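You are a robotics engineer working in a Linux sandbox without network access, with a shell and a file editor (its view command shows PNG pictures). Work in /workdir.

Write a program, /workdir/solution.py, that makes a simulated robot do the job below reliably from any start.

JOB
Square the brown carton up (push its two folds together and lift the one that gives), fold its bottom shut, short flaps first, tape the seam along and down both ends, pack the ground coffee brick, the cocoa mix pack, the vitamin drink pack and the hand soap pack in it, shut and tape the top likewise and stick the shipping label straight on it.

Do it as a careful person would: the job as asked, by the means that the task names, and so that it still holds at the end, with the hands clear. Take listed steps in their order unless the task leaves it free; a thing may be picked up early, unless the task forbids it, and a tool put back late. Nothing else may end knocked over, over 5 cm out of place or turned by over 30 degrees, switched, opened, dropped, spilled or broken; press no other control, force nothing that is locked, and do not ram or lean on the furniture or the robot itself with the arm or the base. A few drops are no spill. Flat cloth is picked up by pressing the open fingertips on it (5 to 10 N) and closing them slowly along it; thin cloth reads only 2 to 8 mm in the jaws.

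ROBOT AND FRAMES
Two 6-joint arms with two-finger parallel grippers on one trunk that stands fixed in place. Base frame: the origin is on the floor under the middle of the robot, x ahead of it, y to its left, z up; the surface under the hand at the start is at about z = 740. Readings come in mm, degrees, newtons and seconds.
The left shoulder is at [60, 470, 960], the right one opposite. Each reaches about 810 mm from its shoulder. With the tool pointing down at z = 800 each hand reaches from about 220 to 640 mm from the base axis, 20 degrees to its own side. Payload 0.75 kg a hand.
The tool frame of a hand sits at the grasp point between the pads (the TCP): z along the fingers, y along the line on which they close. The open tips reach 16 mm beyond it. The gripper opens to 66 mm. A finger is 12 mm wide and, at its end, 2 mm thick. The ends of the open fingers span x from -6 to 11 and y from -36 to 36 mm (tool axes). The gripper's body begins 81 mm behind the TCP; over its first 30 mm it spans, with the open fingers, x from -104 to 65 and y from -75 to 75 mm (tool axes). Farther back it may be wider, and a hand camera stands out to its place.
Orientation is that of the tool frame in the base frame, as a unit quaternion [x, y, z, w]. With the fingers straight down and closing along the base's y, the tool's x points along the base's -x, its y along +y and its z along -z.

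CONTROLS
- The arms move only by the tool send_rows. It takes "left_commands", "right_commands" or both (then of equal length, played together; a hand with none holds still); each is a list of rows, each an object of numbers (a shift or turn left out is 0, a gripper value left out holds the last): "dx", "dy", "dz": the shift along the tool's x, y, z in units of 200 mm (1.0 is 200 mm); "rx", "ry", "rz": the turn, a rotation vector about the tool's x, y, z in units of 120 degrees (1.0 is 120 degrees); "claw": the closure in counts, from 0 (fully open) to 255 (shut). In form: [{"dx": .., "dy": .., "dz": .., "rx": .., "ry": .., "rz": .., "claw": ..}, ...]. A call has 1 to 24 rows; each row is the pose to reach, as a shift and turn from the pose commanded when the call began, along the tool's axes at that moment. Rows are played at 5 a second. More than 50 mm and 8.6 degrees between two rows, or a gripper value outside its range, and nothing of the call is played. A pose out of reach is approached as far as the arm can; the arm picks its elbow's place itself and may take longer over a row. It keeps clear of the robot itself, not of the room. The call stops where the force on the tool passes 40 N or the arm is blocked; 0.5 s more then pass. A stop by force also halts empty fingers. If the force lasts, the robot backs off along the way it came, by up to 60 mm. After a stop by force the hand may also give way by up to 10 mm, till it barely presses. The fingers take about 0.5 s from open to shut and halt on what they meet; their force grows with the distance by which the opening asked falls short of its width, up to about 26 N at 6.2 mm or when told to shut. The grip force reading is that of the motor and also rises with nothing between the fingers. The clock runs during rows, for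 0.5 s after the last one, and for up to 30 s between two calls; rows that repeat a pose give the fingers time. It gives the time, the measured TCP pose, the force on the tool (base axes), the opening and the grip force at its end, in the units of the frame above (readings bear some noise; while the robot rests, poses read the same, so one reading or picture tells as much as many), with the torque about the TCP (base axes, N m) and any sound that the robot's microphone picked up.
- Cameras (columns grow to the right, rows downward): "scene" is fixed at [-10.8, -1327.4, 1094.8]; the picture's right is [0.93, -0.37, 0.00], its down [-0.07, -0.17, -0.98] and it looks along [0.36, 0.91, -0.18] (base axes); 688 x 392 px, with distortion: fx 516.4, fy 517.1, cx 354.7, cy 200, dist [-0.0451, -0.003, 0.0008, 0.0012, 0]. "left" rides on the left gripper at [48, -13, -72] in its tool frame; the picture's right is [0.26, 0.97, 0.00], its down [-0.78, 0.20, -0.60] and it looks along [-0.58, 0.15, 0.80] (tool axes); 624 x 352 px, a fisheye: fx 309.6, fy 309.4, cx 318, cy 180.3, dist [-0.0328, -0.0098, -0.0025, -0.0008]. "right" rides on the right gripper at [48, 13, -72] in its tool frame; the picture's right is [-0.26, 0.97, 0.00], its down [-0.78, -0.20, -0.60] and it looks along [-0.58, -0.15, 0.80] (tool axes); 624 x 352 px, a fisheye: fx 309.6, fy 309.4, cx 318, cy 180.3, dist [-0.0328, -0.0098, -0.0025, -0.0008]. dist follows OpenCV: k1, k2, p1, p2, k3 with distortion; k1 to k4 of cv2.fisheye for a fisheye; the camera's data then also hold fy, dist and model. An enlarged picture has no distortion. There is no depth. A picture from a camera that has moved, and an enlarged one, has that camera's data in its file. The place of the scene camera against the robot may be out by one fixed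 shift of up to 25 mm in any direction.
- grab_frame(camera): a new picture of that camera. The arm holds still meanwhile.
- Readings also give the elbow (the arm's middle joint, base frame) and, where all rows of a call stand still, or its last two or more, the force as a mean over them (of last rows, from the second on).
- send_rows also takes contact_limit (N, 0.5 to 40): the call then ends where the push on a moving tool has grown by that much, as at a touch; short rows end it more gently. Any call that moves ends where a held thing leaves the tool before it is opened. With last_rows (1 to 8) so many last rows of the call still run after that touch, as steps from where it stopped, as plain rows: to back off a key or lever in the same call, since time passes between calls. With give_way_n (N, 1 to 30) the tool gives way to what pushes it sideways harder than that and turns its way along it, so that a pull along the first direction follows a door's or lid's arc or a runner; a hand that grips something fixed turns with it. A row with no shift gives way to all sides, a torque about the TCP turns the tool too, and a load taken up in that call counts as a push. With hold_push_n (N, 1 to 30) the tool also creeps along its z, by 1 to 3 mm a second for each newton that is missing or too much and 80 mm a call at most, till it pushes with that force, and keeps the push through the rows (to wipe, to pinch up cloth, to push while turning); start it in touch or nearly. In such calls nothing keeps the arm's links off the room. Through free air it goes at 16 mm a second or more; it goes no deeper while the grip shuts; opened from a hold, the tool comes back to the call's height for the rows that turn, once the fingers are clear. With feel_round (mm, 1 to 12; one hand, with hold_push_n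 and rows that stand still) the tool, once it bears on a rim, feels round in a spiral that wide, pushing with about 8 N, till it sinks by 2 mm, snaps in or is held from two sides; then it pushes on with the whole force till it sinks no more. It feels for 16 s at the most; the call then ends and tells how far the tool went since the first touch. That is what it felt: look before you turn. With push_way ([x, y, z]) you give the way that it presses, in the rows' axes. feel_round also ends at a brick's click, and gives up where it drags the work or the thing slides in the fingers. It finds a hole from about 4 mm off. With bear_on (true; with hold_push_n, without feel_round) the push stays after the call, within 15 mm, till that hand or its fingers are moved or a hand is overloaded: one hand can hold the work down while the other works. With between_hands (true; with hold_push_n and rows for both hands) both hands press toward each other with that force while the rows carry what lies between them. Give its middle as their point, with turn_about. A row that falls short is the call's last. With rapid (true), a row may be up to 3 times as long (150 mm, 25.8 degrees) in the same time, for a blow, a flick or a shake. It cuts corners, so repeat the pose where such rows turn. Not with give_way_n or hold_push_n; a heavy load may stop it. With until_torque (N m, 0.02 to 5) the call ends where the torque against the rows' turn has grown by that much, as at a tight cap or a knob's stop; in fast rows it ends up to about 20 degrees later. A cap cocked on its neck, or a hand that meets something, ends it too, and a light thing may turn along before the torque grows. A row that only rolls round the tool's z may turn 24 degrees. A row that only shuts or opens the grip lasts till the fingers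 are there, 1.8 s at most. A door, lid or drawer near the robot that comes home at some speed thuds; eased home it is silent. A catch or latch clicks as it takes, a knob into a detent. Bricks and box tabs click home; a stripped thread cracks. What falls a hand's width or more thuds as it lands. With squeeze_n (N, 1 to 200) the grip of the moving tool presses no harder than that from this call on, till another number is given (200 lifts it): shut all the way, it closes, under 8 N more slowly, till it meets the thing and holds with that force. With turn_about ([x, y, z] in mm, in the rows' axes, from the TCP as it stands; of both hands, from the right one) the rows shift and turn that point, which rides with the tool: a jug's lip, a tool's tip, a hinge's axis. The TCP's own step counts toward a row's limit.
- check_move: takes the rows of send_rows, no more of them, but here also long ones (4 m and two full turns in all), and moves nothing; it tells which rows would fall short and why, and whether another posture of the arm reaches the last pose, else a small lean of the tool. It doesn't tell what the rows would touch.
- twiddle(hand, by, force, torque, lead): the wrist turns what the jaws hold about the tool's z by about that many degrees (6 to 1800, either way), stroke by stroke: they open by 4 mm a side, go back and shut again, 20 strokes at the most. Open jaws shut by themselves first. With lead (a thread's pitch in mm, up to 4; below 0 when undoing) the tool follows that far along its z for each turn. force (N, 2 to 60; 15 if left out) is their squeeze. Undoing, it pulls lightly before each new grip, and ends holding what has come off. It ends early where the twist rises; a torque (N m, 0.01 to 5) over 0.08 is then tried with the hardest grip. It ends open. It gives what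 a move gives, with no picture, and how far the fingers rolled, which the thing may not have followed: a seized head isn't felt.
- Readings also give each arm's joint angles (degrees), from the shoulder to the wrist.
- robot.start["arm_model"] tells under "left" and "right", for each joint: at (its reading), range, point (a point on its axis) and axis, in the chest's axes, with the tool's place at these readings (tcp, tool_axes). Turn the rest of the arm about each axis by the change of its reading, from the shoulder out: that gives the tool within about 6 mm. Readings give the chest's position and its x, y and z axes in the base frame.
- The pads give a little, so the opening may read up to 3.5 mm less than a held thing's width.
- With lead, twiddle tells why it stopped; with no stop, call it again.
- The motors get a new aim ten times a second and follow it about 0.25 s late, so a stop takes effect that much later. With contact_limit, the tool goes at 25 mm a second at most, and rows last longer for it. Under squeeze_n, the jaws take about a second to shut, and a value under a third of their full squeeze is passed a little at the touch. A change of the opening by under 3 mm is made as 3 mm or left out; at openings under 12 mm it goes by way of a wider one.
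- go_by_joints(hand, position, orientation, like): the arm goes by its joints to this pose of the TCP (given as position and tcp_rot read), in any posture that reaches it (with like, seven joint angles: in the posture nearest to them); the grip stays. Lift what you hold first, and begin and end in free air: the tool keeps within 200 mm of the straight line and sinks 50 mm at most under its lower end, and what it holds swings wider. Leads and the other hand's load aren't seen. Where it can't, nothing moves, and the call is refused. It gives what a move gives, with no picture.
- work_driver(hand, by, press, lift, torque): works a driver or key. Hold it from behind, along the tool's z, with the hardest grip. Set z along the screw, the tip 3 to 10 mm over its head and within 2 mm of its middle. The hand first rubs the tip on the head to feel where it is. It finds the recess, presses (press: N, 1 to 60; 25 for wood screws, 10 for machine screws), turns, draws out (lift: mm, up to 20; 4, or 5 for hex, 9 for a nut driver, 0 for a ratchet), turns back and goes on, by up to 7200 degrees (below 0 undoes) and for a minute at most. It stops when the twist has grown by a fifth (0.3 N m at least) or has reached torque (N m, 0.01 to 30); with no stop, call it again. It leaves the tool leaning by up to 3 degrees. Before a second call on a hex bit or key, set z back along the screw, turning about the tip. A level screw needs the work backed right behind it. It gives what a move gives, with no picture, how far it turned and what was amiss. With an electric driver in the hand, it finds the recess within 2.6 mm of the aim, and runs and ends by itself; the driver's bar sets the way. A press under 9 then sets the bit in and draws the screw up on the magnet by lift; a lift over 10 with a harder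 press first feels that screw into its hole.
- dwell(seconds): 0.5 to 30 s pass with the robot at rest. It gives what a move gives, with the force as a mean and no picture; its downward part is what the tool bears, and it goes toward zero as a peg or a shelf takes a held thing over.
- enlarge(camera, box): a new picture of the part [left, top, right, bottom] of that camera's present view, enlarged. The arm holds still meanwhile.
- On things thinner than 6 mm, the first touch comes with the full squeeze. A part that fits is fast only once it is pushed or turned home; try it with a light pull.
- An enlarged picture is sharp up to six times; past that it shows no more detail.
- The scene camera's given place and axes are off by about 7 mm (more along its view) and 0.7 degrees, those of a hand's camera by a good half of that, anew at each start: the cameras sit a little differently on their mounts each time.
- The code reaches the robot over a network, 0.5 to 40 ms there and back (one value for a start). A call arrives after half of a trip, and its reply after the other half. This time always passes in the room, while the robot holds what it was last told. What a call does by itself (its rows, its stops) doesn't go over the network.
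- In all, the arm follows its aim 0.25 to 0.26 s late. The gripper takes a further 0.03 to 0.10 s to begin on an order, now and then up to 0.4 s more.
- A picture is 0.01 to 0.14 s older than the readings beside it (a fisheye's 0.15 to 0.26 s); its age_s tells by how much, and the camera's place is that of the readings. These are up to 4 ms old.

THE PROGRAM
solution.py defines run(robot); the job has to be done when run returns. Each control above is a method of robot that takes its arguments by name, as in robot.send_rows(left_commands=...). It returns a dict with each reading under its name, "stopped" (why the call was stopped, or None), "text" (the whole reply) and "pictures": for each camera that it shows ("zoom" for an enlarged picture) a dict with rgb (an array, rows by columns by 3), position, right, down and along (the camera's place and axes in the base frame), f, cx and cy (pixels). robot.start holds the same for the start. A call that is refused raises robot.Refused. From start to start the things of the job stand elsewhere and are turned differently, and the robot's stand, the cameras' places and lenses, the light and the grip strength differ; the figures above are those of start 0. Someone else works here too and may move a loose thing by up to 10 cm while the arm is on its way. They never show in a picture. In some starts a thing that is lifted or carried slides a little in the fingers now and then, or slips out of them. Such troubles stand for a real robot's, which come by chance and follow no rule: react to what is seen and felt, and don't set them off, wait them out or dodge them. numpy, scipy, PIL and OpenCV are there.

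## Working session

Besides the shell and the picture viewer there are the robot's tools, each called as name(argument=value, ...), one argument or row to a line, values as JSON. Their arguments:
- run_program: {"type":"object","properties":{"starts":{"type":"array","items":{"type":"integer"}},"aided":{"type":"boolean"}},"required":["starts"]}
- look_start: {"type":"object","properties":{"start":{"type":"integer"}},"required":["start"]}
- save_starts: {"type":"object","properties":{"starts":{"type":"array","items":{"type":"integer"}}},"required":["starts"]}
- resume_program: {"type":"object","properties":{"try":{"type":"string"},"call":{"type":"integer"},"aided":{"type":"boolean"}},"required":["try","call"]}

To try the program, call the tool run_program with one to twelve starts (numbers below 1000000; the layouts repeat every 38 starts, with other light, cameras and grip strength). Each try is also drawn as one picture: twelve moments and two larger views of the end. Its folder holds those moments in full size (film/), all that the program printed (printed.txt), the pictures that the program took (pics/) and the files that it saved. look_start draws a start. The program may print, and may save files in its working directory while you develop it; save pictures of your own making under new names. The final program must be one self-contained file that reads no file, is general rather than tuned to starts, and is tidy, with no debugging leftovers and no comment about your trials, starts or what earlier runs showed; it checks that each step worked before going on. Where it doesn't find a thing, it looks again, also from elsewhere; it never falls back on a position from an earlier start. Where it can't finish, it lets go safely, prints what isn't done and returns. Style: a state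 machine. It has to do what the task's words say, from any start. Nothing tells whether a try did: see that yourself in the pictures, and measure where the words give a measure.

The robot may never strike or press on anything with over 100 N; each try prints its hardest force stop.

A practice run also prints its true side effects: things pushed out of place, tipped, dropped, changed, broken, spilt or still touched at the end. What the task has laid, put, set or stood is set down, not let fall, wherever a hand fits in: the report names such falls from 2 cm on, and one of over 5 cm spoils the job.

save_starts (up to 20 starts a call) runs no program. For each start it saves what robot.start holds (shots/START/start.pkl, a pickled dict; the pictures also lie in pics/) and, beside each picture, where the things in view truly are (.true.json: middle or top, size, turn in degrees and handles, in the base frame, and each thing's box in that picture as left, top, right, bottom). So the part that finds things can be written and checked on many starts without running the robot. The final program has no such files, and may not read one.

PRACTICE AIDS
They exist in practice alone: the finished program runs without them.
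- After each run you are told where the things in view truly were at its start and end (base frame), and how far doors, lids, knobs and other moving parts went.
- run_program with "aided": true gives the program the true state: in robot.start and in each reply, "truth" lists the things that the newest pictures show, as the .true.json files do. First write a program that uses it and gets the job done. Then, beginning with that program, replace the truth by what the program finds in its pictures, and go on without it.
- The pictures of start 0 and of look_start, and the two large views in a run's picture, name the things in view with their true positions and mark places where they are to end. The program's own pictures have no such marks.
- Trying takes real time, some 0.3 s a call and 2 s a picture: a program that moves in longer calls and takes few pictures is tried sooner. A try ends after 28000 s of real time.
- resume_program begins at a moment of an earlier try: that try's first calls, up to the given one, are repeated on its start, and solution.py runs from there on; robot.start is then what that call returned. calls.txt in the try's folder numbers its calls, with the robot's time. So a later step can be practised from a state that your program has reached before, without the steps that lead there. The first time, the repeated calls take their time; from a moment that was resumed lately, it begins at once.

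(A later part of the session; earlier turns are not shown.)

```bash
cd /workdir && cat src/b_things.py src/c_rig.py
```

```text
# ---------------------------------------------------------------------------------------------
# The things
# ---------------------------------------------------------------------------------------------

# A part is a box. Its kind tells which outline a picture shows of it: "solid" (its silhouette),
# "sheet" (its broad face), "disc" (the circle on its top) or None; its tint names its colour.
Part = namedtuple("Part", "place half kind tint")


def part(M, x, y, z, kind=None, tint=None):
    return Part(*box(M, x, y, z), kind, tint)


def span(size):
    return -size / 2, size / 2


class Thing:
    """Something whose place is measured. Its first three values are x, y and yaw."""

    name = tint = top = None
    period = 360
    weight, centre = 0.0, vec(0, 0, 0)
    grasp = (-1, 8)     # between what the jaws read while they hold it

    def __init__(self, *values):
        self.values = vec(*values)
        self.sure = False   # whether it lies where its values say

    def frame(self, values=None):
        return flat_pose(*(self.values if values is None else values)[:3])

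    def parts(self, values):
        raise NotImplementedError

    def boxes(self, values=None):
        return [(p.place, p.half) for p in self.parts(self.values if values is None else values)]

    def landmarks(self):
        return skin([(p.place, p.half) for p in self.parts(self.values) if p.kind], 500)

    def middle(self):
        corners = skin(self.boxes(), 500)
        return (corners.min(0) + corners.max(0)) / 2

    def doubt(self):
        """How far each value may be from where it is expected."""
        return vec(40, 40, 20)

    def reversed(self):
        return self.changed(np.r_[self.values[:2], wrap(self.values[2] + 180)])

    def changed(self, values):
        twin = copy.copy(self)
        twin.values = np.array(values, float)
        return twin


class Pack(Thing):
    period, hand, squeeze = 180, LEFT, 12

    def __init__(self, name, tint, size, quarter):
        super().__init__(0, 0, 0)
        self.name, self.tint, self.size, self.quarter = name, tint, size, quarter
        self.grasp, self.opening = (size[1] - 6, size[1] + 3), min(OPEN, size[1] + 14)
        self.floor, self.moves = TABLE, 0

    def packed(self):
        return self.floor > TABLE

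    @property
    def top(self):
        return self.floor + self.size[2]

    def frame(self, values=None):
        return flat_pose(*(self.values if values is None else values), self.floor)

    def parts(self, values):
        return [part(self.frame(values), span(self.size[0]), span(self.size[1]), (0, self.size[2]), "solid", self.tint)]


class Label(Thing):
    """The shipping label. Its frame is in its middle, with x away from the end by which it is taken."""

    name, tint = "shipping label", "white"
    LENGTH, WIDTH = 114, 76

    def __init__(self, M, droop=(0, 0)):
        super().__init__(*M[:2, 3], yaw_of(M))
        self.top, self.droop = M[2, 3], droop

    def frame(self, values=None):
        return flat_pose(*(self.values if values is None else values), self.top)

    def parts(self, values):
        """Its three thirds; from the jaws, the second and the last hang down."""
        M, third, parts = self.frame(values) @ pose(-self.LENGTH / 2 * X), self.LENGTH / 3, []
        for bend in (*self.droop, 0):
            parts.append(part(M, (0, third), span(self.WIDTH), span(0.5), "sheet", self.tint))
            M = M @ pose(third * X, rot(Y, bend))
        return parts


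class Feeder(Thing):
    """The label feeder. Its frame is under the label's middle, with x from the free end into the feeder."""

    name, tint, top, period = "label feeder", "white", TABLE + 75.5, 180

    def __init__(self):
        super().__init__(0, 0, 0)
        self.has_label = True

    def label_place(self):
        return self.frame() @ pose(75.2 * Z)

    def parts(self, values):
        M = self.frame(values)
        label = part(M, span(Label.LENGTH), span(Label.WIDTH), (75, 75.5), "sheet", self.tint)
        return [part(M, (-33, 85), span(120), (0, 74))] + [label] * self.has_label


class Gun(Thing):
    """The tape gun. Its frame is in the roller's middle, with x from the handle toward the roller."""

    name, tint, top = "tape gun", "red", TABLE + 52
    hand, squeeze, grasp, opening = RIGHT, FULL_SQUEEZE, (16, 25), 42
    weight, centre = 4.1, vec(-125, 48, 0)

    def __init__(self):
        super().__init__(0, 0, 0)

    def frame(self, values=None):
        return flat_pose(*(self.values if values is None else values), TABLE + 29)

    def parts(self, values):
        M = self.frame(values)
        roll = M @ pose((-104, 60, 0))
        return [part(roll, span(76), span(76), (22, 24), "disc", self.tint),
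                part(M, (-293, -165), (22.5, 44.5), span(16), "solid", self.tint),
                part(roll, span(100), span(100), (-29, 22)),
                part(M, (-50, 11), (-11, 30), span(56))]


class Carton(Thing):
    """The carton. Its values: x, y, yaw, the angle between its walls, and the inward angles of the four upper flaps.

    Lying, its frame is under the front wall's middle, with x toward the fold that gives and y toward the top
    flaps. Standing, it is under the carton's middle, with x along the seam, away from the robot.
    """

    name, tint, top, period, grasp = "carton", "card", TABLE + 10, 180, (0.8, 8)
    LENGTH, WIDTH, HEIGHT, FLAP, BOARD, FLOOR = 220, 150, 101, 76, 3.6, 7.6
    WALL, FAR, NEAR, LEFT_FLAP, RIGHT_FLAP = 3, 4, 5, 6, 7
    LONG_FLAP = {LEFT: LEFT_FLAP, RIGHT: RIGHT_FLAP}

    def __init__(self):
        super().__init__(0, 0, 0, 2, 0, 0, 0, 0)
        self.stance = "flat"    # then "tube" (lying), "upturned" (standing on its top flaps) and "upright"

    def lies(self):
        return self.stance in ("flat", "tube")

    def shut(self):
        return min(self.values[self.LEFT_FLAP:]) >= 90

    def rim(self):
        """The height of the upper long flaps' hinges over the table."""
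        return self.HEIGHT + (2.5 if self.stance == "upright" else self.FLAP)

    def mouth(self, values=None):
        """The frame in the middle between the upper long flaps' hinges, or, lying, between the bottom flaps'."""
        values = self.values if values is None else values
        if not self.lies():
            return self.frame(values) @ pose(self.rim() * Z)
        s, c = sincos(values[self.WALL])
        middle = (c * self.WIDTH / 2, -self.HEIGHT / 2, self.BOARD + s * self.WIDTH / 2)
        return self.frame(values) @ pose(middle, rot(X, 90))

    def doubt(self):
        if self.lies():
            return vec(40, 40, 20, 0 if self.stance == "flat" else 20, 0, 0, 0, 0)
        return np.r_[40, 40, 20, 6, [0] * 4 if self.shut() else [20] * 4]

    def hinges(self, values=None):
        """For each upper flap, its hinge's frame (x along it, y inward, z up) and its wall's length."""
        values = self.values if values is None else values
        s, c = sincos(values[self.WALL])
        along, across, mouth = X * self.LENGTH / 2, vec(c, s, 0) * self.WIDTH / 2, self.mouth(values)
        sides = {self.FAR: (along - 4 * Z, across), self.NEAR: (-along - 4 * Z, -across),
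                 self.LEFT_FLAP: (across, -along), self.RIGHT_FLAP: (-across, along)}
        return {flap: (mouth @ pose(middle, aim(Z, half)) @ pose(-self.BOARD / 2 * Y), 2 * norm(half))
                for flap, (middle, half) in sides.items()}

    def flap(self, flap, angle=None):
        """An upper flap's frame, at its present or at another angle: x along its hinge, z toward its edge."""
        return self.hinges()[flap][0] @ pose(R=rot(X, -(self.values[flap] if angle is None else angle)))

    def label_place(self):
        """The label's frame where it is to stick: in the middle of the left top flap."""
        return self.mouth() @ pose((0, 39, 2.3))

    def moved(self, spot, stance=None, wall=None, flaps=None):
        """The carton as it would be at another spot (x, y, yaw) or in another shape."""
        twin = self.changed(np.r_[spot, self.values[self.WALL] if wall is None else wall,
                                  self.values[self.FAR:] if flaps is None else flaps])
        twin.stance = stance or self.stance
        return twin

    def centred(self, middle, yaw):
        """The flat carton with the middle of its outline at this place."""
        return self.moved((*(middle[:2] - rot(Z, yaw)[:2, 0] * self.WIDTH / 2), yaw))

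    def reversed(self):
        """The flat carton that has the same outline, but lies the other way round."""
        return self.centred(self.middle(), wrap(self.values[2] + 180))

    def parts(self, values):
        parts, board = [], span(self.BOARD)
        for flap, (hinge, length) in self.hinges(values).items():
            height = self.HEIGHT - (0 if length > self.WIDTH + 1 else 8)
            upper = hinge @ pose(R=rot(X, -values[flap]))
            lower = hinge @ pose(-height * Z, rot(X, 90 if self.stance == "upright" else 0))
            parts += [part(hinge, span(length), board, (-height, 0), "sheet", self.tint),
                      part(upper, span(length - 6), board, (0, self.FLAP), "sheet", self.tint),
                      part(lower, span(length - 6), board, (-self.FLAP, 0), "sheet", self.tint)]
        return parts


class Held(Thing):
    """A thing in a hand. Its values are the shift and turn, in the tool's frame, by which it has slid."""

    def __init__(self, thing, arm, taken):
        super().__init__(*np.zeros(6))
        self.thing, self.arm, self.taken, self.name, self.tint = thing, arm, taken, thing.name, thing.tint

    def in_tool(self, values=None):
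        values = self.values if values is None else values
        return pose(values[:3], turn_matrix(values[3:])) @ self.taken

    def frame(self, values=None):
        return self.arm.tool() @ self.in_tool(values)

    def hand_for(self, M):
        """The tool pose that brings the thing's frame to M."""
        return M @ inv(self.in_tool())

    def parts(self, values):
        M = self.frame(values) @ inv(self.thing.frame())
        return [p._replace(place=M @ p.place) for p in self.thing.parts(self.thing.values)]

    def doubt(self):
        return vec(8, 2, 8, 3, 10, 3)

    def release(self):
        """The thing stays where it is now."""
        self.thing.values[:3] = *self.frame()[:2, 3], yaw_of(self.frame())
        self.arm.held = None


# ---------------------------------------------------------------------------------------------
# The arms
# ---------------------------------------------------------------------------------------------

STIFFNESS = vec(2.8, 4.5, 4.3, 0.9, 1.45, 0.25)     # N m for a degree
FRICTION = vec(0.17, 0.38, 0.29, 0.12, 0.22, 0.17)  # degrees by which a joint trails its command
LOADED_FRICTION = vec(0, 1.68, 0.69, 0, 0, 0)       # and how much more for each metre of the wrist's lever
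SAG = np.array([[0, 1.21, 0, 0, 0, 0],              # degrees for each metre of the lever of elbow, wrist and TCP
                [0, 1.43, 1.23, 0, 0, 0],
                [0, 1.08, 0, 2.6, 1.35, 0]])
ROW_LENGTH, ROW_TURN, ROW_JOINT_TURN, ROWS_PER_CALL = 49.0, 8.5, 10.0, 24
SWEEP = vec(8, 8, 6, 3, 4, 2)                       # about how many mm the hand moves for a degree
ROOM = 24.0                                         # kept between a travelling hand and all else


class Stopped(Trouble):
    """The robot ended a move early."""


def tool_pose(side, q, errors):
    """The true tool pose; errors: six joint offsets, the shoulder's shift, the camera's shift and turn."""
    return shift(forward(side, q + errors[:6]), errors[6:9])


def camera_pose(side, q, errors):
    return tool_pose(side, q, errors) @ nominal_mount(side) @ pose(errors[9:12], turn_matrix(errors[12:15]))


class Arm:
    """What is known of one arm: its readings, its errors and what it was last told."""

    def __init__(self, side, reply):
        self.side = side
        self.errors = np.zeros(15)
        self.trim = np.zeros(6)     # added to the joint goals so that the arm comes to rest on them
        self.drift = np.zeros(6)    # the way each joint last turned, -1 to 1
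        self.forces = []            # (force, point of the tool) that the arm is to exert
        self.held = None            # what it carries
        self.opening = OPEN
        self.card = (0.22, 0.32)    # the carton's colour in this hand's camera
        self.read(reply)
        self.rest_here()

    def read(self, reply):
        side = self.side
        self.reported = pose(reply[side + "_position"], Rotation.from_quat(reply[side + "_tcp_rot"]).as_matrix())
        q = np.delete(np.array(reply[side + "_joint angles"], float), 2)
        J = np.radians(jacobian(side, q)[:3])
        miss = self.reported[:3, 3] - forward(side, q)[:3, 3]
        self.q = q + np.clip(J.T @ np.linalg.solve(J @ J.T + np.eye(3), miss), -0.1, 0.1)
        self.force = np.array(reply.get(side + "_mean force", reply[side + "_wrist_force"]), float)
        self.width = reply[side + "_grip_width"]

    def rest_here(self):
        """Takes the present pose for the commanded one, as the robot does after a stop."""
        self.commanded = self.reported
        self.goal_q = self.q.copy()
        self.aimed_q = self.goal_q + self.trim

    def tool(self, q=None):
        return tool_pose(self.side, self.q if q is None else q, self.errors)

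    def goal(self):
        return self.tool(self.goal_q)

    def lag(self):
        return self.tool()[:3, 3] - self.goal()[:3, 3]

    def exert(self, force=None, point=(0, 0, 0)):
        self.forces = [] if force is None else [(force, point)]

    def grasps(self, thing):
        return thing.grasp[0] < self.width < thing.grasp[1]

    def postures(self, M):
        return [q - self.errors[:6] for q in inverse(self.side, shift(M, -self.errors[6:9]))]

    def follow(self, poses, q):
        """The joint angles for a row of poses, each as near as can be to those before."""
        track = []
        for M in poses:
            options = [q + wrap(option - q) for option in self.postures(M)]
            if not options:
                raise Trouble(f"the {self.side} arm cannot reach {M[:3, 3].round()}")
            q = min(options, key=lambda option: np.abs(option - q).sum())
            if joint_margin(q) < 2:
                raise Trouble(f"the {self.side} arm meets a joint's limit at {M[:3, 3].round()}")
            track.append(q)
        return track

    def command(self, q):
        """The pose to command so that the soft joints come to q and exert the wanted forces."""
        aimed = q + self.trim
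        self.drift = np.clip(self.drift + (aimed - self.aimed_q) / 0.12, -1, 1)
        self.goal_q, self.aimed_q = q, aimed
        M, joints, axes = links(self.side, q + self.errors[:6])

        def torques(force, place):
            return (np.cross(place - joints, force) * axes).sum(1) / 1000

        levers = np.array([torques(Z, place) for place in (joints[2], joints[3], M[:3, 3])])
        loads = [(held.thing.weight * Z, at(held.in_tool(), held.thing.centre)) for held in [self.held] if held]
        bends = (SAG * levers).sum(0) + sum(torques(force, at(M, point)) / STIFFNESS for force, point in self.forces + loads)
        return forward(self.side, aimed + bends + self.drift * (FRICTION + LOADED_FRICTION * np.abs(levers[1])))

    def posture_for(self, way):
        """The best joint angles to begin a way with, and how awkward the way is; None if it cannot be gone."""
        poses, options = dense(way), []
        for q in self.postures(way[0]):
            try:
                track = np.array([q] + self.follow(poses, q))
            except Trouble:
                continue
            strains = (15 - min(joint_margin(q) for q in track), np.abs(np.diff(track, axis=0)).max() - 20,
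                       max(reach(self.side, M) for M in poses) - 550, 16 - np.abs(track[:, 4]).min())
            options.append((np.abs(q - self.goal_q).sum() / 4 + np.maximum(strains, 0) @ (10, 3, 2, 6), q))
        return min(options, key=lambda option: option[0], default=None)

    def body(self, opening=None):
        """The boxes of the hand and of what it carries, in the tool's frame."""
        carried = [(inv(self.tool()) @ place, half) for place, half in self.held.boxes()] if self.held else []
        return hand_boxes(np.eye(4), self.opening if opening is None else opening) + carried

    def forearm(self, q):
        return links(self.side, q + self.errors[:6])[1][2:4] + self.errors[6:9]

    def own_boxes(self):
        return hand_boxes(self.tool(), self.opening) + [rod(*self.forearm(self.q), 38)]

    def boxes(self):
        return self.own_boxes() + (self.held.boxes() if self.held else [])

    def route(self, goal, obstacles, opening=None):
        """Postures that lead to the goal with room to spare; only near its ends may a route pass closer."""
        start, points = self.goal_q, skin(self.body(opening) + self.body(), 25)

        def room(q):
            forearm = np.linspace(*self.forearm(q), 8)
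            return min(clearance(at(self.tool(q), points), obstacles, 40), clearance(forearm, obstacles, 80) - 40)

        def raised(q, height):
            options = self.postures(shift(self.tool(q), height * Z))
            return min(options, key=lambda option: np.abs(option - q).sum(), default=q - height / 8 * np.eye(6)[1])

        def shortfall(corners, bearable):
            track = np.concatenate([np.linspace(a, b, 2 + int(np.abs(b - a) @ SWEEP / 30))
                                    for a, b in zip(corners, corners[1:])])
            worst = 0
            for q in track[rng.permutation(len(track))]:
                wanted = min([ROOM] + [gap - 3 + np.abs(q - end) @ SWEEP / 8 for end, gap in ends])
                worst = max(worst, wanted - room(q) if joint_margin(q) > 2 else 1e3)
                if worst >= bearable:
                    break
            return worst

        rng, ends = np.random.default_rng(1), [(q, room(q)) for q in (start, goal)]
        routes = [[]] + [[raised(start, a), raised(goal, b)] for a in (0, 60, 140, 240) for b in (0, 60, 140, 240)]
        for _ in range(60):
            via = start + (goal - start) * rng.random(6) + rng.normal((0, -20, -5, 0, 0, 0), (18, 15, 20, 25, 25, 25))
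            routes.append([raised(start, rng.uniform(0, 150)), via, raised(goal, rng.uniform(0, 150))])
        routes.sort(key=lambda vias: (np.abs(np.diff([start] + vias + [goal], axis=0)) @ SWEEP).sum())
        best, least = None, ROOM / 2
        for vias in routes:
            missing = shortfall([start] + vias + [goal], least)
            if missing < least:
                best, least = vias + [goal], missing
            if least == 0:
                break
        if best is None:
            raise Trouble(f"the {self.side} arm has no free way to {self.tool(goal)[:3, 3].round()}")
        return best


def other(side):
    return RIGHT if side == LEFT else LEFT


def listed(poses):
    return poses if isinstance(poses, list) else [poses]


class Rig:
    """Moves the two arms in true base coordinates."""

    def __init__(self, robot):
        self.robot = robot
        self.arms = {side: Arm(side, robot.start) for side in SIDES}
        self.heard = []

    def __getitem__(self, side):
        return self.arms[side]

    def call(self, name, **arguments):
        try:
            reply = getattr(self.robot, name)(**arguments)
        except self.robot.Refused as refusal:
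            raise Trouble(f"{name} was refused: {refusal}") from refusal
        if "left_position" in reply:
            for arm in self.arms.values():
                arm.read(reply)
        self.heard += [line for line in reply["text"].split("\n") if line.startswith("heard")]
        return reply

    def wake(self, side):
        """A short move by joints, after which the commanded pose is known."""
        arm = self[side]
        M = shift(arm.reported, 10 * Z)
        self.call("go_by_joints", hand=side, position=M[:3, 3].tolist(), like=np.insert(arm.q, 2, 0).tolist(),
                  orientation=Rotation.from_matrix(M[:3, :3]).as_quat().tolist())
        arm.rest_here()
        arm.commanded = M

    def play(self, tracks, openings=None, **options):
        """Plays joint goals, one a row. An opening is one value or a list with one for each row."""
        count = max(len(track) for track in tracks.values())
        steps = {side: [] for side in tracks}
        last = {side: self[side].commanded for side in tracks}
        row, short = 0, False
        while row < count or short:
            short = False
            for side, track in tracks.items():
                M = self[side].command(track[min(row, len(track) - 1)])
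                length, turn = gap_between(last[side], M)
                excess = max(length / ROW_LENGTH, turn / ROW_TURN)
                if excess > 1:
                    M, short = between(last[side], M, [1 / excess])[0], True
                wanted = listed((openings or {}).get(side, [None]))
                steps[side].append((M, wanted[min(row, len(wanted) - 1)]))
                last[side] = M
            row += 1
        for first in range(0, row, ROWS_PER_CALL):
            self.send({side: steps[side][first:first + ROWS_PER_CALL] for side in tracks}, options)

    def send(self, steps, options):
        commands = {}
        for side, poses in steps.items():
            arm, rows = self[side], []
            for M, opening in poses:
                D = inv(arm.commanded) @ M
                row = dict(zip(("dx", "dy", "dz", "rx", "ry", "rz"),
                               np.r_[D[:3, 3] / 200, turn_vector(D[:3, :3]) / 120].tolist()))
                if opening is not None:
                    arm.opening = float(np.clip(opening, SHUT, OPEN))
                    row["claw"] = 255 * (1 - arm.opening / OPEN)
                rows.append(row)
            commands[side + "_commands"] = rows
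        reply = self.call("send_rows", **commands, **options)
        for side, poses in steps.items():
            self[side].commanded = poses[-1][0]
            if reply["stopped"]:
                self[side].rest_here()
        if reply["stopped"]:
            raise Stopped(reply["stopped"])

    def move(self, ways, step=30, turn=6.5, openings=None, **options):
        """Straight lines through the poses of each side, by step mm and turn degrees a row at most."""
        ways = {side: listed(way) for side, way in ways.items()}
        tracks = {side: [self[side].goal_q] for side in ways}
        for leg in range(max(len(way) for way in ways.values())):
            ends = {side: (self[side].tool(tracks[side][-1]), way[min(leg, len(way) - 1)]) for side, way in ways.items()}
            gaps = np.array([gap_between(*pair) for pair in ends.values()])
            count = max(1, math.ceil((gaps / (step, turn)).max() - 1e-3))
            for _ in range(3):
                shares = np.arange(1, count + 1) / count
                legs = {side: self[side].follow(between(*ends[side], shares), tracks[side][-1]) for side in ways}
                fastest = max(np.abs(np.diff([tracks[side][-1]] + legs[side], axis=0)).max() for side in ways)
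                if fastest < 1.5 * ROW_JOINT_TURN:
                    break
                count *= 2
            for side in ways:
                tracks[side] += legs[side]
        self.play({side: track[1:] for side, track in tracks.items()}, openings, **options)

    def swing(self, routes, step=36, openings=None):
        """Straight lines in joint space through the postures of each side."""
        fine, rows = {}, {}
        for side, route in routes.items():
            corners = [self[side].goal_q] + list(route)
            fine[side] = np.concatenate([np.linspace(a, b, 25) for a, b in zip(corners, corners[1:])])
            tools = [self[side].tool(q) for q in fine[side]]
            costs = np.array([gap_between(A, B) for A, B in zip(tools, tools[1:])]) / (step, step / 5)
            joints = np.abs(np.diff(fine[side], axis=0)).max(1) / ROW_JOINT_TURN
            rows[side] = np.r_[0, np.cumsum(np.maximum(costs.max(1), joints) + 1e-9)]
        count = max(1, math.ceil(max(r[-1] for r in rows.values())))
        shares = np.arange(1, count + 1) / count
        self.play({side: list(np.column_stack([np.interp(shares * rows[side][-1], rows[side], joint)
                                               for joint in fine[side].T])) for side in routes}, openings)

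    def travel(self, side, q, obstacles, opening=None, step=36):
        route = self[side].route(q, obstacles + self[other(side)].boxes(), opening)
        self.swing({side: route}, step, None if opening is None else {side: opening})

    def stay(self, sides, rows=1, openings=None, **options):
        self.play({side: [self[side].goal_q] * rows for side in sides}, openings, **options)

    def grip(self, side, opening, rows=2, **options):
        self.stay([side], rows, {side: opening}, **options)

    def settle(self, *sides, within=1.8, along=None):
        """Trims the commands till the tools rest on their goals, or do so along one axis. For free hands."""
        weights = vec(1, 1, 1, 150, 150, 150)
        for _ in range(3 if along is None else 7):
            off = []
            for side in sides:
                arm = self[side]
                now, goal = arm.tool(), arm.goal()
                length, turn = gap_between(now, goal)
                miss = np.r_[-arm.lag(), np.radians(turn_vector(goal[:3, :3] @ now[:3, :3].T))]
                if along is not None:
                    length, turn, miss = abs(miss[:3] @ along), 0, np.r_[along * (miss[:3] @ along), 0, 0, 0]
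                if length > within or turn > within / 1.5:
                    J = jacobian(side, arm.goal_q) * weights[:, None]
                    change = np.degrees(np.linalg.solve(J.T @ J + 30**2 * np.eye(6), J.T @ (miss * weights)))
                    arm.trim = np.clip(arm.trim + 0.8 * change, -4, 4)
                    off.append(side)
            if not off:
                return
            self.stay(off)

    def picture(self, side):
        return self.call("grab_frame", camera=side)["pictures"][side]
```

```bash
cd /workdir && cat src/d_sight.py src/e_ways.py
```

```text
# ---------------------------------------------------------------------------------------------
# Measuring in pictures
# ---------------------------------------------------------------------------------------------

def above(value, limit, softness):
    return np.clip(0.5 + (value - limit) / softness, 0, 1)


def chroma(rgb):
    logs = np.log(rgb + 4)
    return logs[..., 0] - logs[..., 1], logs[..., 1] - logs[..., 2]


def card_chroma(views):
    """The carton's colour as one camera shows it: the densest bright tan in its pictures."""
    rgb = np.concatenate([view.rgb for view in views])
    a, b = chroma(rgb)
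    bright = (rgb[..., 0] > 110) & (rgb[..., 0] < 248)
    counts, a_bins, b_bins = np.histogram2d(a[bright], b[bright], (70, 90), ((0.05, 0.4), (0.15, 0.6)),
                                            weights=rgb[..., 1][bright] ** 2)
    i, j = np.unravel_index(cv2.GaussianBlur(counts, (0, 0), 1.5).argmax(), counts.shape)
    return a_bins[i] + 0.0025, b_bins[j] + 0.0025


def tint_map(rgb, card, tint):
    """How much each pixel has the named colour, 0 to 1. Colours are told relative to the carton's."""
    a, b = chroma(rgb)
    burnt = rgb.min(2) > 235
    a, b, light = np.where(burnt, -0.21, a - card[0]), np.where(burnt, -0.31, b - card[1]), rgb.max(2)
    redness = a - 0.75 * b
    tests = {
        "card": lambda: (above(0.06, redness, 0.04), above(b, -0.11, 0.05), above(0.2, b, 0.1), above(a, -0.26, 0.1)),
        "wood": lambda: (above(redness, 0.06, 0.04), above(0.32, redness, 0.1), above(0.22, b, 0.1), above(b, -0.3, 0.1)),
        "yellow": lambda: (above(-0.15, redness, 0.06), above(b, 0.1, 0.1), above(0.2 * b - 0.05, a, 0.05), above(a, -0.35, 0.08)),
        "orange": lambda: (above(b, 0.11, 0.06), above(a, 0.2 * b - 0.05, 0.05), above(b + 0.15, a, 0.1)),
        "purple": lambda: (above(-0.5, b, 0.15), above(redness, 0.33, 0.1)),
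        "green": lambda: (above(-0.36, a, 0.15), above(b, -0.3, 0.1)),
        "red": lambda: (above(redness, 0.5, 0.2), above(0.25, b, 0.1), above(b, -0.5, 0.1)),
        "white": lambda: (above(-0.19, b, 0.06), above(-0.12, a, 0.06), above(a, -0.36, 0.06), above(light, 160, 40)),
    }[tint]()
    result = np.prod(tests + (above(light, 30, 20),), axis=0).astype(np.float32)
    return result if tint in ("card", "wood", "red") else without_lettering(result)


def without_lettering(shares):
    """Fills each patch of a tint up to its convex hull."""
    mask = cv2.morphologyEx((shares > 0.5).astype(np.uint8), cv2.MORPH_OPEN, np.ones((3, 3)))
    mask = cv2.morphologyEx(mask, cv2.MORPH_CLOSE, cv2.getStructuringElement(cv2.MORPH_ELLIPSE, (9, 9)))
    filled = np.zeros_like(shares)
    for patch in cv2.findContours(mask, cv2.RETR_EXTERNAL, cv2.CHAIN_APPROX_SIMPLE)[0]:
        cv2.fillConvexPoly(filled, cv2.convexHull(patch), 1)
    return np.maximum(shares, cv2.erode(filled, np.ones((3, 3))))


def sample(image, pixels):
    """The image's values at the pixels (columns, rows); zero outside of it."""
    shape, count = pixels.shape[:-1], pixels.size // 2
    grid = np.zeros((-(-max(count, 1) // 1000) * 1000, 2), np.float32)
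    grid[:count] = np.clip(pixels.reshape(-1, 2), -9, 9999)
    values = cv2.remap(image, grid.reshape(-1, 1000, 2), None, cv2.INTER_LINEAR)
    return values.reshape(-1, *image.shape[2:])[:count].reshape(shape + image.shape[2:])


class View:
    """A picture of a hand's camera, with where the arms stood for it."""

    def __init__(self, picture, rig, side):
        self.arm, self.q = rig[side], rig[side].q.copy()
        self.rgb = cv2.GaussianBlur(picture["rgb"].astype(np.float32), (0, 0), 0.7)
        self.focus, self.middle = vec(picture["f"], picture["fy"]), vec(picture["cx"], picture["cy"])
        self.distortion = np.r_[picture["dist"][::-1], 1]
        self.jitter = np.zeros(6)
        self.tints = {}
        self.free = self.free_pixels(rig)

    def camera(self, errors=None, jitter=None):
        jitter = self.jitter if jitter is None else jitter
        errors = self.arm.errors if errors is None else errors
        return camera_pose(self.arm.side, self.q, errors) @ pose(jitter[:3], turn_matrix(jitter[3:]))

    def eye(self):
        return self.camera()[:3, 3]

    def project(self, points, camera=None):
        camera = self.camera() if camera is None else camera
        local = (points - camera[:3, 3]) @ camera[:3, :3]
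        radius = np.hypot(local[..., 0], local[..., 1]) + 1e-9
        angle = np.minimum(np.arctan2(radius, local[..., 2]), 1.4)
        return self.middle + self.focus * local[..., :2] * (angle * np.polyval(self.distortion, angle**2) / radius)[..., None]

    def rays(self, pixels):
        flat = (pixels - self.middle) / self.focus
        radius = np.linalg.norm(flat, axis=-1) + 1e-9
        angle = np.minimum(radius, 1.2)
        for _ in range(8):
            angle = np.minimum(radius / np.polyval(self.distortion, angle**2), 1.4)
        local = np.concatenate([flat * (np.sin(angle) / radius)[..., None], np.cos(angle)[..., None]], -1)
        return local @ self.camera()[:3, :3].T

    def free_pixels(self, rig):
        """1 where the picture shows neither the robot nor the lens's rim."""
        height, width = self.rgb.shape[:2]
        grid = np.stack(np.meshgrid(np.arange(2, width, 4), np.arange(2, height, 4)), -1).astype(float)
        opening = max(self.arm.width, 0)
        screens = finger_boxes(self.arm.tool(), opening, 2) + rig[other(self.arm.side)].own_boxes()
        covered = hidden(self.eye(), self.eye() + 500 * self.rays(grid).reshape(-1, 3), screens).reshape(grid.shape[:2])
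        covered |= np.linalg.norm(grid - self.middle, axis=-1) > 303
        covered = cv2.dilate(covered.astype(np.uint8), np.ones((3, 3)))
        return cv2.resize(1 - covered, (width, height), interpolation=cv2.INTER_NEAREST).astype(np.float32)

    def tint(self, name):
        if name not in self.tints:
            self.tints[name] = tint_map(self.rgb, self.arm.card, name)
        return self.tints[name]

    def sees(self, points, screens=()):
        return (sample(self.free, self.project(points)) > 0.99) & ~hidden(self.eye(), points, screens)


def contour(piece, eye, spacing):
    """Points on a part's outline as the eye sees it, with the outline's direction, in the part's frame."""
    half, local = piece.half, at(inv(piece.place), eye)
    if piece.kind == "disc":
        angles = np.linspace(0, 2 * np.pi, max(12, int(2 * np.pi * half[0] / spacing)), endpoint=False)
        ring = np.column_stack([np.cos(angles), np.sin(angles), 0 * angles])
        return ring * half[0] + Z * half[2] * np.sign(local[2]), np.cross(Z, ring)
    points, ways, thin = [], [], int(np.argmin(half))
    for k in range(3):
        i, j = (k + 1) % 3, (k + 2) % 3
        count = max(1, round(2 * half[k] / spacing))
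        for si, sj in ((1, 1), (1, -1), (-1, 1), (-1, -1)):
            if piece.kind == "solid":
                shown = (si * local[i] > half[i]) != (sj * local[j] > half[j])
            else:
                shown = k != thin and (si if thin == i else sj) * local[thin] > 0
            if shown:
                edge = np.zeros((count, 3))
                edge[:, i], edge[:, j] = si * half[i], sj * half[j]
                edge[:, k] = ((np.arange(count) + 0.5) / count * 2 - 1) * half[k]
                points.append(edge)
                ways.append(np.tile(np.eye(3)[k], (count, 1)))
    return (np.concatenate(points), np.concatenate(ways)) if points else (np.zeros((0, 3)), np.zeros((0, 3)))


class Outline:
    """The visible outline of one thing in one view, as points that are tied to its parts."""

    def __init__(self, view, thing, screens, spacing=9):
        self.view, self.thing = view, thing
        camera, parts = view.camera(), thing.parts(thing.values)
        eye = camera[:3, 3]
        found = [(i, *contour(p, eye, max(3, spacing * norm(p.place[:3, 3] - eye) / 310)))
                 for i, p in enumerate(parts) if p.kind]
        self.owner = np.concatenate([np.full(len(points), i) for i, points, _ in found])
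        self.local = np.concatenate([points for _, points, _ in found])
        places = np.array([p.place for p in parts])[self.owner]
        points = self.points(parts)
        ways = np.einsum("nij,nj->ni", places[:, :3, :3], np.concatenate([ways for _, _, ways in found]))
        outward = np.cross(ways, points - eye)
        outward /= np.linalg.norm(outward, axis=1, keepdims=True) + 1e-9
        outward *= np.where(((points - places[:, :3, 3]) * outward).sum(1) < 0, -1, 1)[:, None]
        own = [(p.place, p.half) for p in parts if p.kind != "disc"]
        keep = view.sees(points + 0.7 * outward, own + list(screens)) & (np.linalg.norm(points - eye, axis=1) < 650)
        self.owner, self.local, self.outward = self.owner[keep], self.local[keep], outward[keep]
        points, ways = points[keep], ways[keep]
        tinted = [(p.place, p.half) for p in parts if p.kind]
        self.outer = ~hidden(eye, eye + 9 * (points + 5 * self.outward - eye), tinted)
        self.pixels = view.project(points, camera)
        along = view.project(points + ways, camera) - self.pixels
        along /= np.linalg.norm(along, axis=1, keepdims=True) + 1e-9
        self.normals = np.column_stack([-along[:, 1], along[:, 0]])
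        flip = ((view.project(points + self.outward, camera) - self.pixels) * self.normals).sum(1) < 0
        self.normals[flip] *= -1

    def points(self, parts):
        places = np.array([p.place for p in parts])[self.owner]
        return np.einsum("nij,nj->ni", places[:, :3, :3], self.local) + places[:, :3, 3]

    def edges(self, radius, plain):
        """For each point, how far outward the picture's edge lies (pixels), and whether one was found.

        An edge is a change of colour where the thing's tint ends; plain is the weight of other changes.
        """
        step = 0.5 if radius < 8 else 1.0
        side = round(3 / step)
        offsets = step * np.arange(-round(radius / step) - side, round(radius / step) + side + 1)
        grid = self.pixels[:, None] + offsets[:, None] * self.normals[:, None]
        along = (self.normals[:, ::-1] * (1, -1))[:, None]
        colours = sum(sample(self.view.rgb, grid + k * along) for k in (-1.5, 0, 1.5)) / 3
        tints = np.cumsum(sample(self.view.tint(self.thing.tint), grid), 1)
        free = sample(self.view.free, grid) > 0.99
        count = len(offsets) - 2 * side

        def moved(array, by):
            return array[:, side + by:side + by + count]

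        near = max(1, round(0.5 / step))
        change = np.linalg.norm(moved(colours, near) - moved(colours, -near), axis=2) / (2 * near * step)
        change /= moved(colours, 0).mean(2) + 30
        ending = (moved(tints, -1) - moved(tints, -side) - moved(tints, side - 1) + moved(tints, 0)) / (side - 1)
        window = 1 - 0.5 * (offsets[side:-side] / radius) ** 2
        score = np.sqrt(change) * (plain + np.maximum(ending, 0)) * window * (moved(free, -side) & moved(free, side))
        rows, best = np.arange(len(score)), score.argmax(1)
        found = (score[rows, best] > 0.05) & (change[rows, best] > 0.025) & (best > 0) & (best < count - 1)
        for _ in range(2):
            best = np.clip(best, 1, count - 2)
            best = best - 1 + np.column_stack([change[rows, best + k] for k in (-1, 0, 1)]).argmax(1)
        best = np.clip(best, 1, count - 2)
        a, b, c = (change[rows, best + k] for k in (-1, 0, 1))
        return offsets[side + best] + step * np.clip(0.5 * (a - c) / np.minimum(a - 2 * b + c, -1e-9), -1, 1), found


ERROR_DOUBT = np.r_[[2.5] * 6, [15] * 3, [3.5] * 3, [0.45] * 3]
JITTER_DOUBT = vec(0.4, 0.4, 0.4, 0.08, 0.08, 0.08)


def fit(views, things, radii, screens=(), calibrate=False, plain=0.0):
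    """Moves the things, and with calibrate the arms' errors too, till their outlines lie on the pictures' edges.

    Returns, for each thing, how many points of its silhouette lie on an edge and how many are in view.
    """
    arms = list(dict.fromkeys(view.arm for view in views)) if calibrate else []
    blocks = [(thing, "values", thing.values.copy(), thing.doubt()) for thing in things]
    blocks += [(arm, "errors", np.zeros(15), ERROR_DOUBT) for arm in arms]
    blocks += [(view, "jitter", np.zeros(6), JITTER_DOUBT) for view in views]
    ends = np.cumsum([len(block[2]) for block in blocks])
    columns = {block[0]: np.arange(end - len(block[2]), end) for block, end in zip(blocks, ends)}
    expected, doubt = (np.concatenate([block[i] for block in blocks]) for i in (2, 3))
    support = {}
    for radius in radii:
        now = np.concatenate([getattr(owner, name) for owner, name, _, _ in blocks])
        variants = {thing: [thing.parts(thing.values + 0.02 * e) for e in np.vstack([0 * thing.values, np.eye(len(thing.values))])]
                    for thing in things}
        slopes, misses, support = [], [], {thing: np.zeros(2, int) for thing in things}
        for view in views:
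            camera = view.camera()
            cameras = [(columns[view][i], view.camera(jitter=view.jitter + 0.02 * e)) for i, e in enumerate(np.eye(6))]
            if calibrate:
                cameras += [(columns[view.arm][i], view.camera(view.arm.errors + 0.02 * e)) for i, e in enumerate(np.eye(15))]
            for thing in things:
                others = [(p.place, p.half) for o in things if o is not thing for p in variants[o][0]]
                outline = Outline(view, thing, others + list(screens))
                if len(outline.pixels) < 4:
                    continue
                offsets, found = outline.edges(radius, plain)
                support[thing] += (outline.outer & found & (np.abs(offsets) < 1.5)).sum(), outline.outer.sum()
                points = outline.points(variants[thing][0])
                moves = [(column, view.project(points, moved)) for column, moved in cameras]
                moves += [(column, view.project(outline.points(parts), camera))
                          for column, parts in zip(columns[thing], variants[thing][1:])]
                slope = np.zeros((len(points), len(now)))
                for column, pixels in moves:
                    slope[:, column] = ((pixels - outline.pixels) * outline.normals).sum(1) / 0.02
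                slopes.append(slope[found] * doubt)
                misses.append(offsets[found])
        if not slopes:
            break
        A, b, noise = np.concatenate(slopes), np.concatenate(misses), max(0.7, radius / 4)
        back = (expected - now) / np.maximum(doubt, 1e-9)
        change, weights = np.zeros(len(now)), np.ones(len(b))
        for widen in (3, 2, 1, 1, 1):
            weights = 1 / (1 + ((b - A @ change) / (noise * widen)) ** 2) / (2 * noise) ** 2
            change = np.linalg.solve(A.T @ (A * weights[:, None]) + np.eye(len(now)), A.T @ (weights * b) + back)
        for owner, name, _, _ in blocks:
            setattr(owner, name, (now + change * doubt)[columns[owner]])
    return support


Area = namedtuple("Area", "x y step")
WHOLE_TABLE = Area(np.arange(120, 860, 4.0), np.arange(-900, 760, 4.0), 4.0)


def area_round(place, radius, step=3.0):
    return Area(*(np.arange(middle - radius, middle + radius, step) for middle in place[:2]), step)


def cells_of(area, height):
    return np.stack(np.meshgrid(area.x, area.y, [height], indexing="ij"), -1)[:, :, 0]


def top_view(views, tint, height, area, screens=()):
    """A map of the level plane at this height: how much each cell has the tint, and by how many views it is seen."""
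    points = cells_of(area, height).reshape(-1, 3)
    total, count = np.zeros((2, len(points)))
    for view in views:
        near = np.flatnonzero(np.linalg.norm(points - view.eye(), axis=1) < 2.6 * (view.eye()[2] - height))
        near = near[view.sees(points[near], screens)]
        total[near] += sample(view.tint(tint), view.project(points[near]))
        count[near] += 1
    return (total / np.maximum(count, 1)).reshape(len(area.x), -1), count.reshape(len(area.x), -1)


def find(thing, views, area, taken=()):
    """Puts the thing where its footprint best matches the views from above. Returns the match, up to 1.

    Its middle is not looked for in the boxes that are taken.
    """
    shares, count = top_view(views, thing.tint, thing.top, area)
    shares *= np.minimum(count, 2) / min(2, len(views))
    allowed = np.all([distances(cells_of(area, TABLE + 10), *b) > 0 for b in taken], 0)
    tinted = [p for p in thing.parts(np.r_[0, 0, 0, thing.values[3:]]) if p.kind]
    corners = skin([(p.place, p.half) for p in tinted], 500)
    middle = np.r_[(corners.min(0) + corners.max(0))[:2] / 2, 0]
    cells = int(np.linalg.norm((corners - middle)[:, :2], axis=1).max() / area.step) + 6
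    grid = cells_of(Area(*[np.arange(-cells, cells + 1) * area.step] * 2, area.step), 0)
    best = -1
    for yaw in range(0, thing.period, 5):
        inside = np.zeros(grid.shape[:2], np.uint8)
        for p in tinted:
            local = (grid @ rot(Z, yaw) + middle + p.place[2, 3] * Z - p.place[:3, 3]) @ p.place[:3, :3]
            inside |= np.hypot(local[..., 0], local[..., 1]) < p.half[0] if p.kind == "disc" else \
                (np.abs(local) < p.half + 1).all(-1)
        ring = cv2.dilate(inside, np.ones((9, 9))) - inside
        match = cv2.filter2D(shares, -1, inside / inside.sum() - 0.8 * ring / ring.sum(), borderType=cv2.BORDER_CONSTANT)
        match = np.where(allowed, match, -1)
        if match.max() > best:
            best = match.max()
            i, j = np.unravel_index(match.argmax(), match.shape)
            thing.values = np.r_[vec(area.x[i], area.y[j]) - (rot(Z, yaw) @ middle)[:2], yaw, thing.values[3:]]
    return best


def search(thing, views):
    """The thing's values with the place, anywhere near its last one, at which its silhouette best covers its tint."""
    shifts = range(-140, 141, 20)
    spots = thing.values[:3] + np.array(list(itertools.product(shifts, shifts, range(-48, 49, 12))))
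    corners = at(inv(thing.frame()), thing.landmarks())
    points, cover = np.array([at(flat_pose(*spot), corners) for spot in spots]), np.zeros(len(spots))
    for view in views:
        gains = ((2 * view.tint(thing.tint) - 1) * view.free)[::4, ::4]
        for i, pixels in enumerate((view.project(points) / 4).round().astype(np.int32)):
            cover[i] += (gains * cv2.fillConvexPoly(np.zeros(gains.shape, np.uint8), cv2.convexHull(pixels), 1)).sum()
    return np.r_[spots[cover.argmax()], thing.values[3:]]


def tape_shows(view, points, across):
    """Whether both halves of the tape show at each of these points of its track: more orange or glossier than the card."""
    beside = (-50, -40, 40, 50)
    colours = sample(view.rgb, view.project(points[:, None] + np.outer((-15, -9, 9, 15, *beside), across)))
    orange, light = chroma(colours)[1], np.log(colours[..., 0] + 4)
    gains = np.maximum(orange[:, :4] - np.median(orange[:, 4:], 1)[:, None], light[:, :4] - light[:, 4:].max(1)[:, None])
    print("   gains", np.round(gains.reshape(-1, 2, 2).max(2).min(1) * 100).astype(int)) #DEV
    return (gains.reshape(-1, 2, 2).max(2) > 0.08).all(1)


def slit_darkness(carton, views):
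    """How much darker a flat carton is where the slits between its upper flaps should be, than beside them."""
    along = Carton.WIDTH - Carton.LENGTH / 2 + np.arange(-12, 12.1, 1.0)
    across = np.r_[-118:-58:4, 60:120:4]
    points = at(carton.frame(), np.stack(np.meshgrid(along, across, [10], indexing="ij"), -1).reshape(-1, 3))
    dips = [0]
    for view in views:
        seen = view.sees(points).reshape(len(along), -1).all(0)
        if seen.sum() > 5:
            profile = sample(view.rgb, view.project(points)).mean(1).reshape(len(along), -1)[:, seen].mean(1)
            dips.append(1 - profile.min() / np.median(profile))
    return np.mean(dips)


def table_limits(views):
    """The table's near and left edges, and boxes for the leaflet that stands at its back."""
    area = WHOLE_TABLE
    wood, count = top_view(views, "wood", TABLE, area)

    def edge(profile, places, low, high, otherwise):
        steps = np.convolve(profile, np.r_[[0.2] * 5, [-0.2] * 5], "same") * ((places > low) & (places < high))
        return places[steps.argmax()] if steps.max() > 0.25 else otherwise

    middle, beside = np.abs(area.y + 100) < 350, np.abs(area.x - 480) < 180
    near = edge(np.percentile(wood[:, middle], 60, axis=1), area.x, 150, 340, 200)
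    left = edge(-np.percentile(wood[beside], 60, axis=0), area.y, 180, 700, 450)
    last = np.array([area.x[(column > 0.2) & (area.x < 830)].max(initial=0) for column in wood.T])
    blocked = (last > 520) & (last < 800) & (area.y > -700) & (area.y < left - 50) & (count[area.x < 830][-1] > 0)
    leaflet = [box(pose((last[band][blocked[band]].min(), area.y[band].mean(), TABLE), rot(Y, 25)), (0, 150), span(100), (0, 330))
               for band in np.array_split(np.arange(len(last)), len(last) // 20) if blocked[band].sum() > 4]
    return near, left, leaflet


# ---------------------------------------------------------------------------------------------
# The poses of the hands for each piece of work
# ---------------------------------------------------------------------------------------------

END = vec(0, 0, 16)         # the end of the shut fingers, in the tool's frame
EDGE = vec(8.5, 0, 16)      # its edge on the camera's side


def toward_shoulder(side, point):
    return unit((SHOULDER[side] - point) * (1, 1, 0))


def pack_grip(pack, flip, lean, offset):
    """A hand's pose on a pack, in the pack's frame. With a lean above zero the housing hangs low."""
    return pose(R=rot(Z, flip)) @ pose((offset, 0, pack.size[2] - 3), leant(-X, lean, X))


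def top_press(side, point, lean, azimuth=0):
    """The shut fingers press on a level face, leant toward their shoulder with the camera's side down."""
    home = rot(Z, azimuth) @ toward_shoulder(side, point)
    return placed(point, leant(home, lean, home), EDGE)


def drag_ways(side, points):
    return [[top_press(side, point, lean, azimuth) for point in points]
            for lean, azimuth in ((16, 0), (32, 0), (25, 40), (25, -40))]


def fixed_fold_stop(carton, wall, gap=0):
    """The left fingers at the fold that stays on the table; they lean out of the rising wall's way."""
    lean, height = (np.interp(wall, (45, 62, 75, 90), values) for values in ((20, 27, 35, 44), (3, 5, 14, 28)))
    along = -Carton.LENGTH / 2 - gap + np.interp(wall, (62, 90), (0, -4))
    return carton.frame() @ placed(vec(along, 0, height), leant(-X, lean, X), EDGE)


def rising_fold_push(carton, wall, gap=0):
    """The right fingers in the fold that gives; toward the end they lean over it."""
    s, c = sincos(wall)
    point = vec(Carton.LENGTH / 2 + Carton.WIDTH * c + gap, 0,
                Carton.BOARD + Carton.WIDTH * s - np.interp(wall, (2, 25), (2.3, 3)))
    return carton.frame() @ placed(point, leant(X, np.interp(wall, (35, 62, 75, 90), (19, 3, -12, -22)), -X), EDGE)


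def flap_pinch(carton, flap, angle, jaws, point, R):
    """A hand's pose on a flap at an angle, with the jaws set for a flap at another; point and R are in the flap's frame."""
    return pose(at(carton.flap(flap, angle), point), carton.flap(flap, jaws)[:3, :3] @ R)


def long_flap_pinch(carton, side, angle=None):
    """The hand pinches its long flap. It leans outward, to leave room for the other hand."""
    flap = Carton.LONG_FLAP[side]
    angle = carton.values[flap] if angle is None else angle
    return flap_pinch(carton, flap, angle, min(angle, -14), 58 * Z, leant(X, 20, X) if side == LEFT else leant(X, 5, -X))


def short_flap_pinch(carton, flap, angle):
    left = X if flap == Carton.FAR else -X
    return flap_pinch(carton, flap, angle, max(angle, 8), 18 * left + 67 * Z, leant(-left, 16, -left))


def short_flap_press(carton, flap, angle, lean, opening):
    """The outer finger's pad lies on a short flap."""
    left = X if flap == Carton.FAR else -X
    fingertip = END + opening / 2 * Y * (-1 if flap == Carton.FAR else 1)
    place = at(carton.flap(flap, angle), 16 * left + 52 * Z)
    return placed(place, carton.flap(flap, lean)[:3, :3] @ leant(-left, 16, -left), fingertip)


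def short_flaps_hold(carton):
    """The open left hand comes down on both short flaps: a fingertip on the far one, a finger's back on the near."""
    R = rot(X, -15) @ leant(-X, 30, -Y)
    fingertip = END + 34 * Y * np.sign(R[0, 1])
    return [carton.mouth() @ placed(vec(a, 36, z), R, fingertip) for a, z in ((58, 110), (58, 45), (54, 15), (47, -2))]


def long_flap_push(carton, side, angle):
    """The shut fingers push a long flap from outside."""
    R, along = (rot(Y, -15) @ leant(Y, 40, -Y), 45) if side == LEFT else (leant(-Y, 45, Y), 35)
    return placed(at(carton.flap(Carton.LONG_FLAP[side], angle), (along, -5, 58)), carton.mouth()[:3, :3] @ R, END)


def seam_span(carton, height):
    """The open left hand has a fingertip on each long flap."""
    return carton.mouth() @ placed(vec(-62, 0, height), rot(Z, -20) @ leant(-X, 38, -X), END)


def side_hold(carton, height):
    """The left hand presses on its long flap, out of the tape gun's way."""
    return carton.mouth() @ placed(vec(20, 52, height), leant(Y, 40, -Y), END)


GUN_GRIP = pose((-182, 34, -10), leant(-X, 30, X))
TAPE_WAY = ((150, 40, 85), (145, -48, 85), (120, 30, 85), (0, 13, 77), (-130, 13, 66), (-125, -50, 36))


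def gun_at(carton, along, height, tilt):
    """The gun's pose with its roller on the seam's line and its handle raised by tilt from the near side."""
    return carton.mouth() @ pose((along, 0, height), rot(Y, tilt) @ rot(X, 90))


def half_turn_way(carton, side):
    """An open hand's fingertips come to a long wall, roll the carton over close above the table, and leave.

    Only the pads hold by friction, so the fingers stay nearly level.
    """
    outward, above, below = SIGN[side] * Y, 67, 112

    def clamp(roll, lift, gap=0):
        s, c = sincos(roll)
        height = 114 * s + max(below * c, -above * c) + lift
        tip = outward * (Carton.WIDTH / 2 + Carton.BOARD + gap + 1.5 * abs(c))
        axis = pose(height * Z, rot(Y, roll + (0 if side == LEFT else 20)))
        return carton.frame() @ axis @ placed(tip, leant(outward, 90 - 10 * c, Z), TIP)

    return [clamp(0, 30, 30), clamp(0, 0, 6), clamp(0, 0)] + [clamp(roll, 30) for roll in range(0, 181, 20)] + \
        [clamp(180, 2), clamp(180, 5, 15), clamp(180, 50, 45)]


def packing_way(carton, pack, grip):
    """The left hand's poses that bring a pack in over the left flap, and to its quarter of the floor.

    The hand leans toward the carton's middle, where there is room for it, and the pack with it.
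    """
    end, row = pack.quarter
    turn = rot(Z, 0 if grip[0, 0] * end > 0 else 180)

    def hand(aside, height, roll):
        edge = vec(0, -row * pack.size[1] / 2, 0)
        place = vec(end * 50, aside, Carton.FLOOR + height) + edge
        return carton.frame() @ pose(place, rot(X, row * roll)) @ pose(-edge, turn) @ grip

    return [hand(20 + row * 15, 185, 6), hand(row * 18, 95, 12), hand(row * 36, 30, 18), hand(row * 38, 7, 18)]


def label_hand(place, along, height, pitch):
    """The left fingertips on the label's end, at (along, height) in the frame of a label that lies flat."""
    return place @ placed(vec(along, 0, height), rot(Y, pitch) @ aim(X, -Y), TIP)


def peeling_way(feeder):
    """The jaws come nearly level over the label's free end, and draw it off upward."""
    return [label_hand(feeder.label_place(), *stage)
            for stage in ((-85, 14, 15), (-67, 6, 15), (-40, 0, 15), (-43, 14, 20), (-55, 50, 24), (-65, 115, 24))]


def sticking_way(place):
    """The label's hanging end touches first, and the rest of it is laid down toward the hand."""
    return [label_hand(place, along, height, 24) for along, height in ((-12, 90), (-14, 58), (-24, 38), (-33, 20), (-39, 5))]


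def label_press(place, along, across):
    return top_press(RIGHT, at(place, (along, across, 0)), 14, 25)
```

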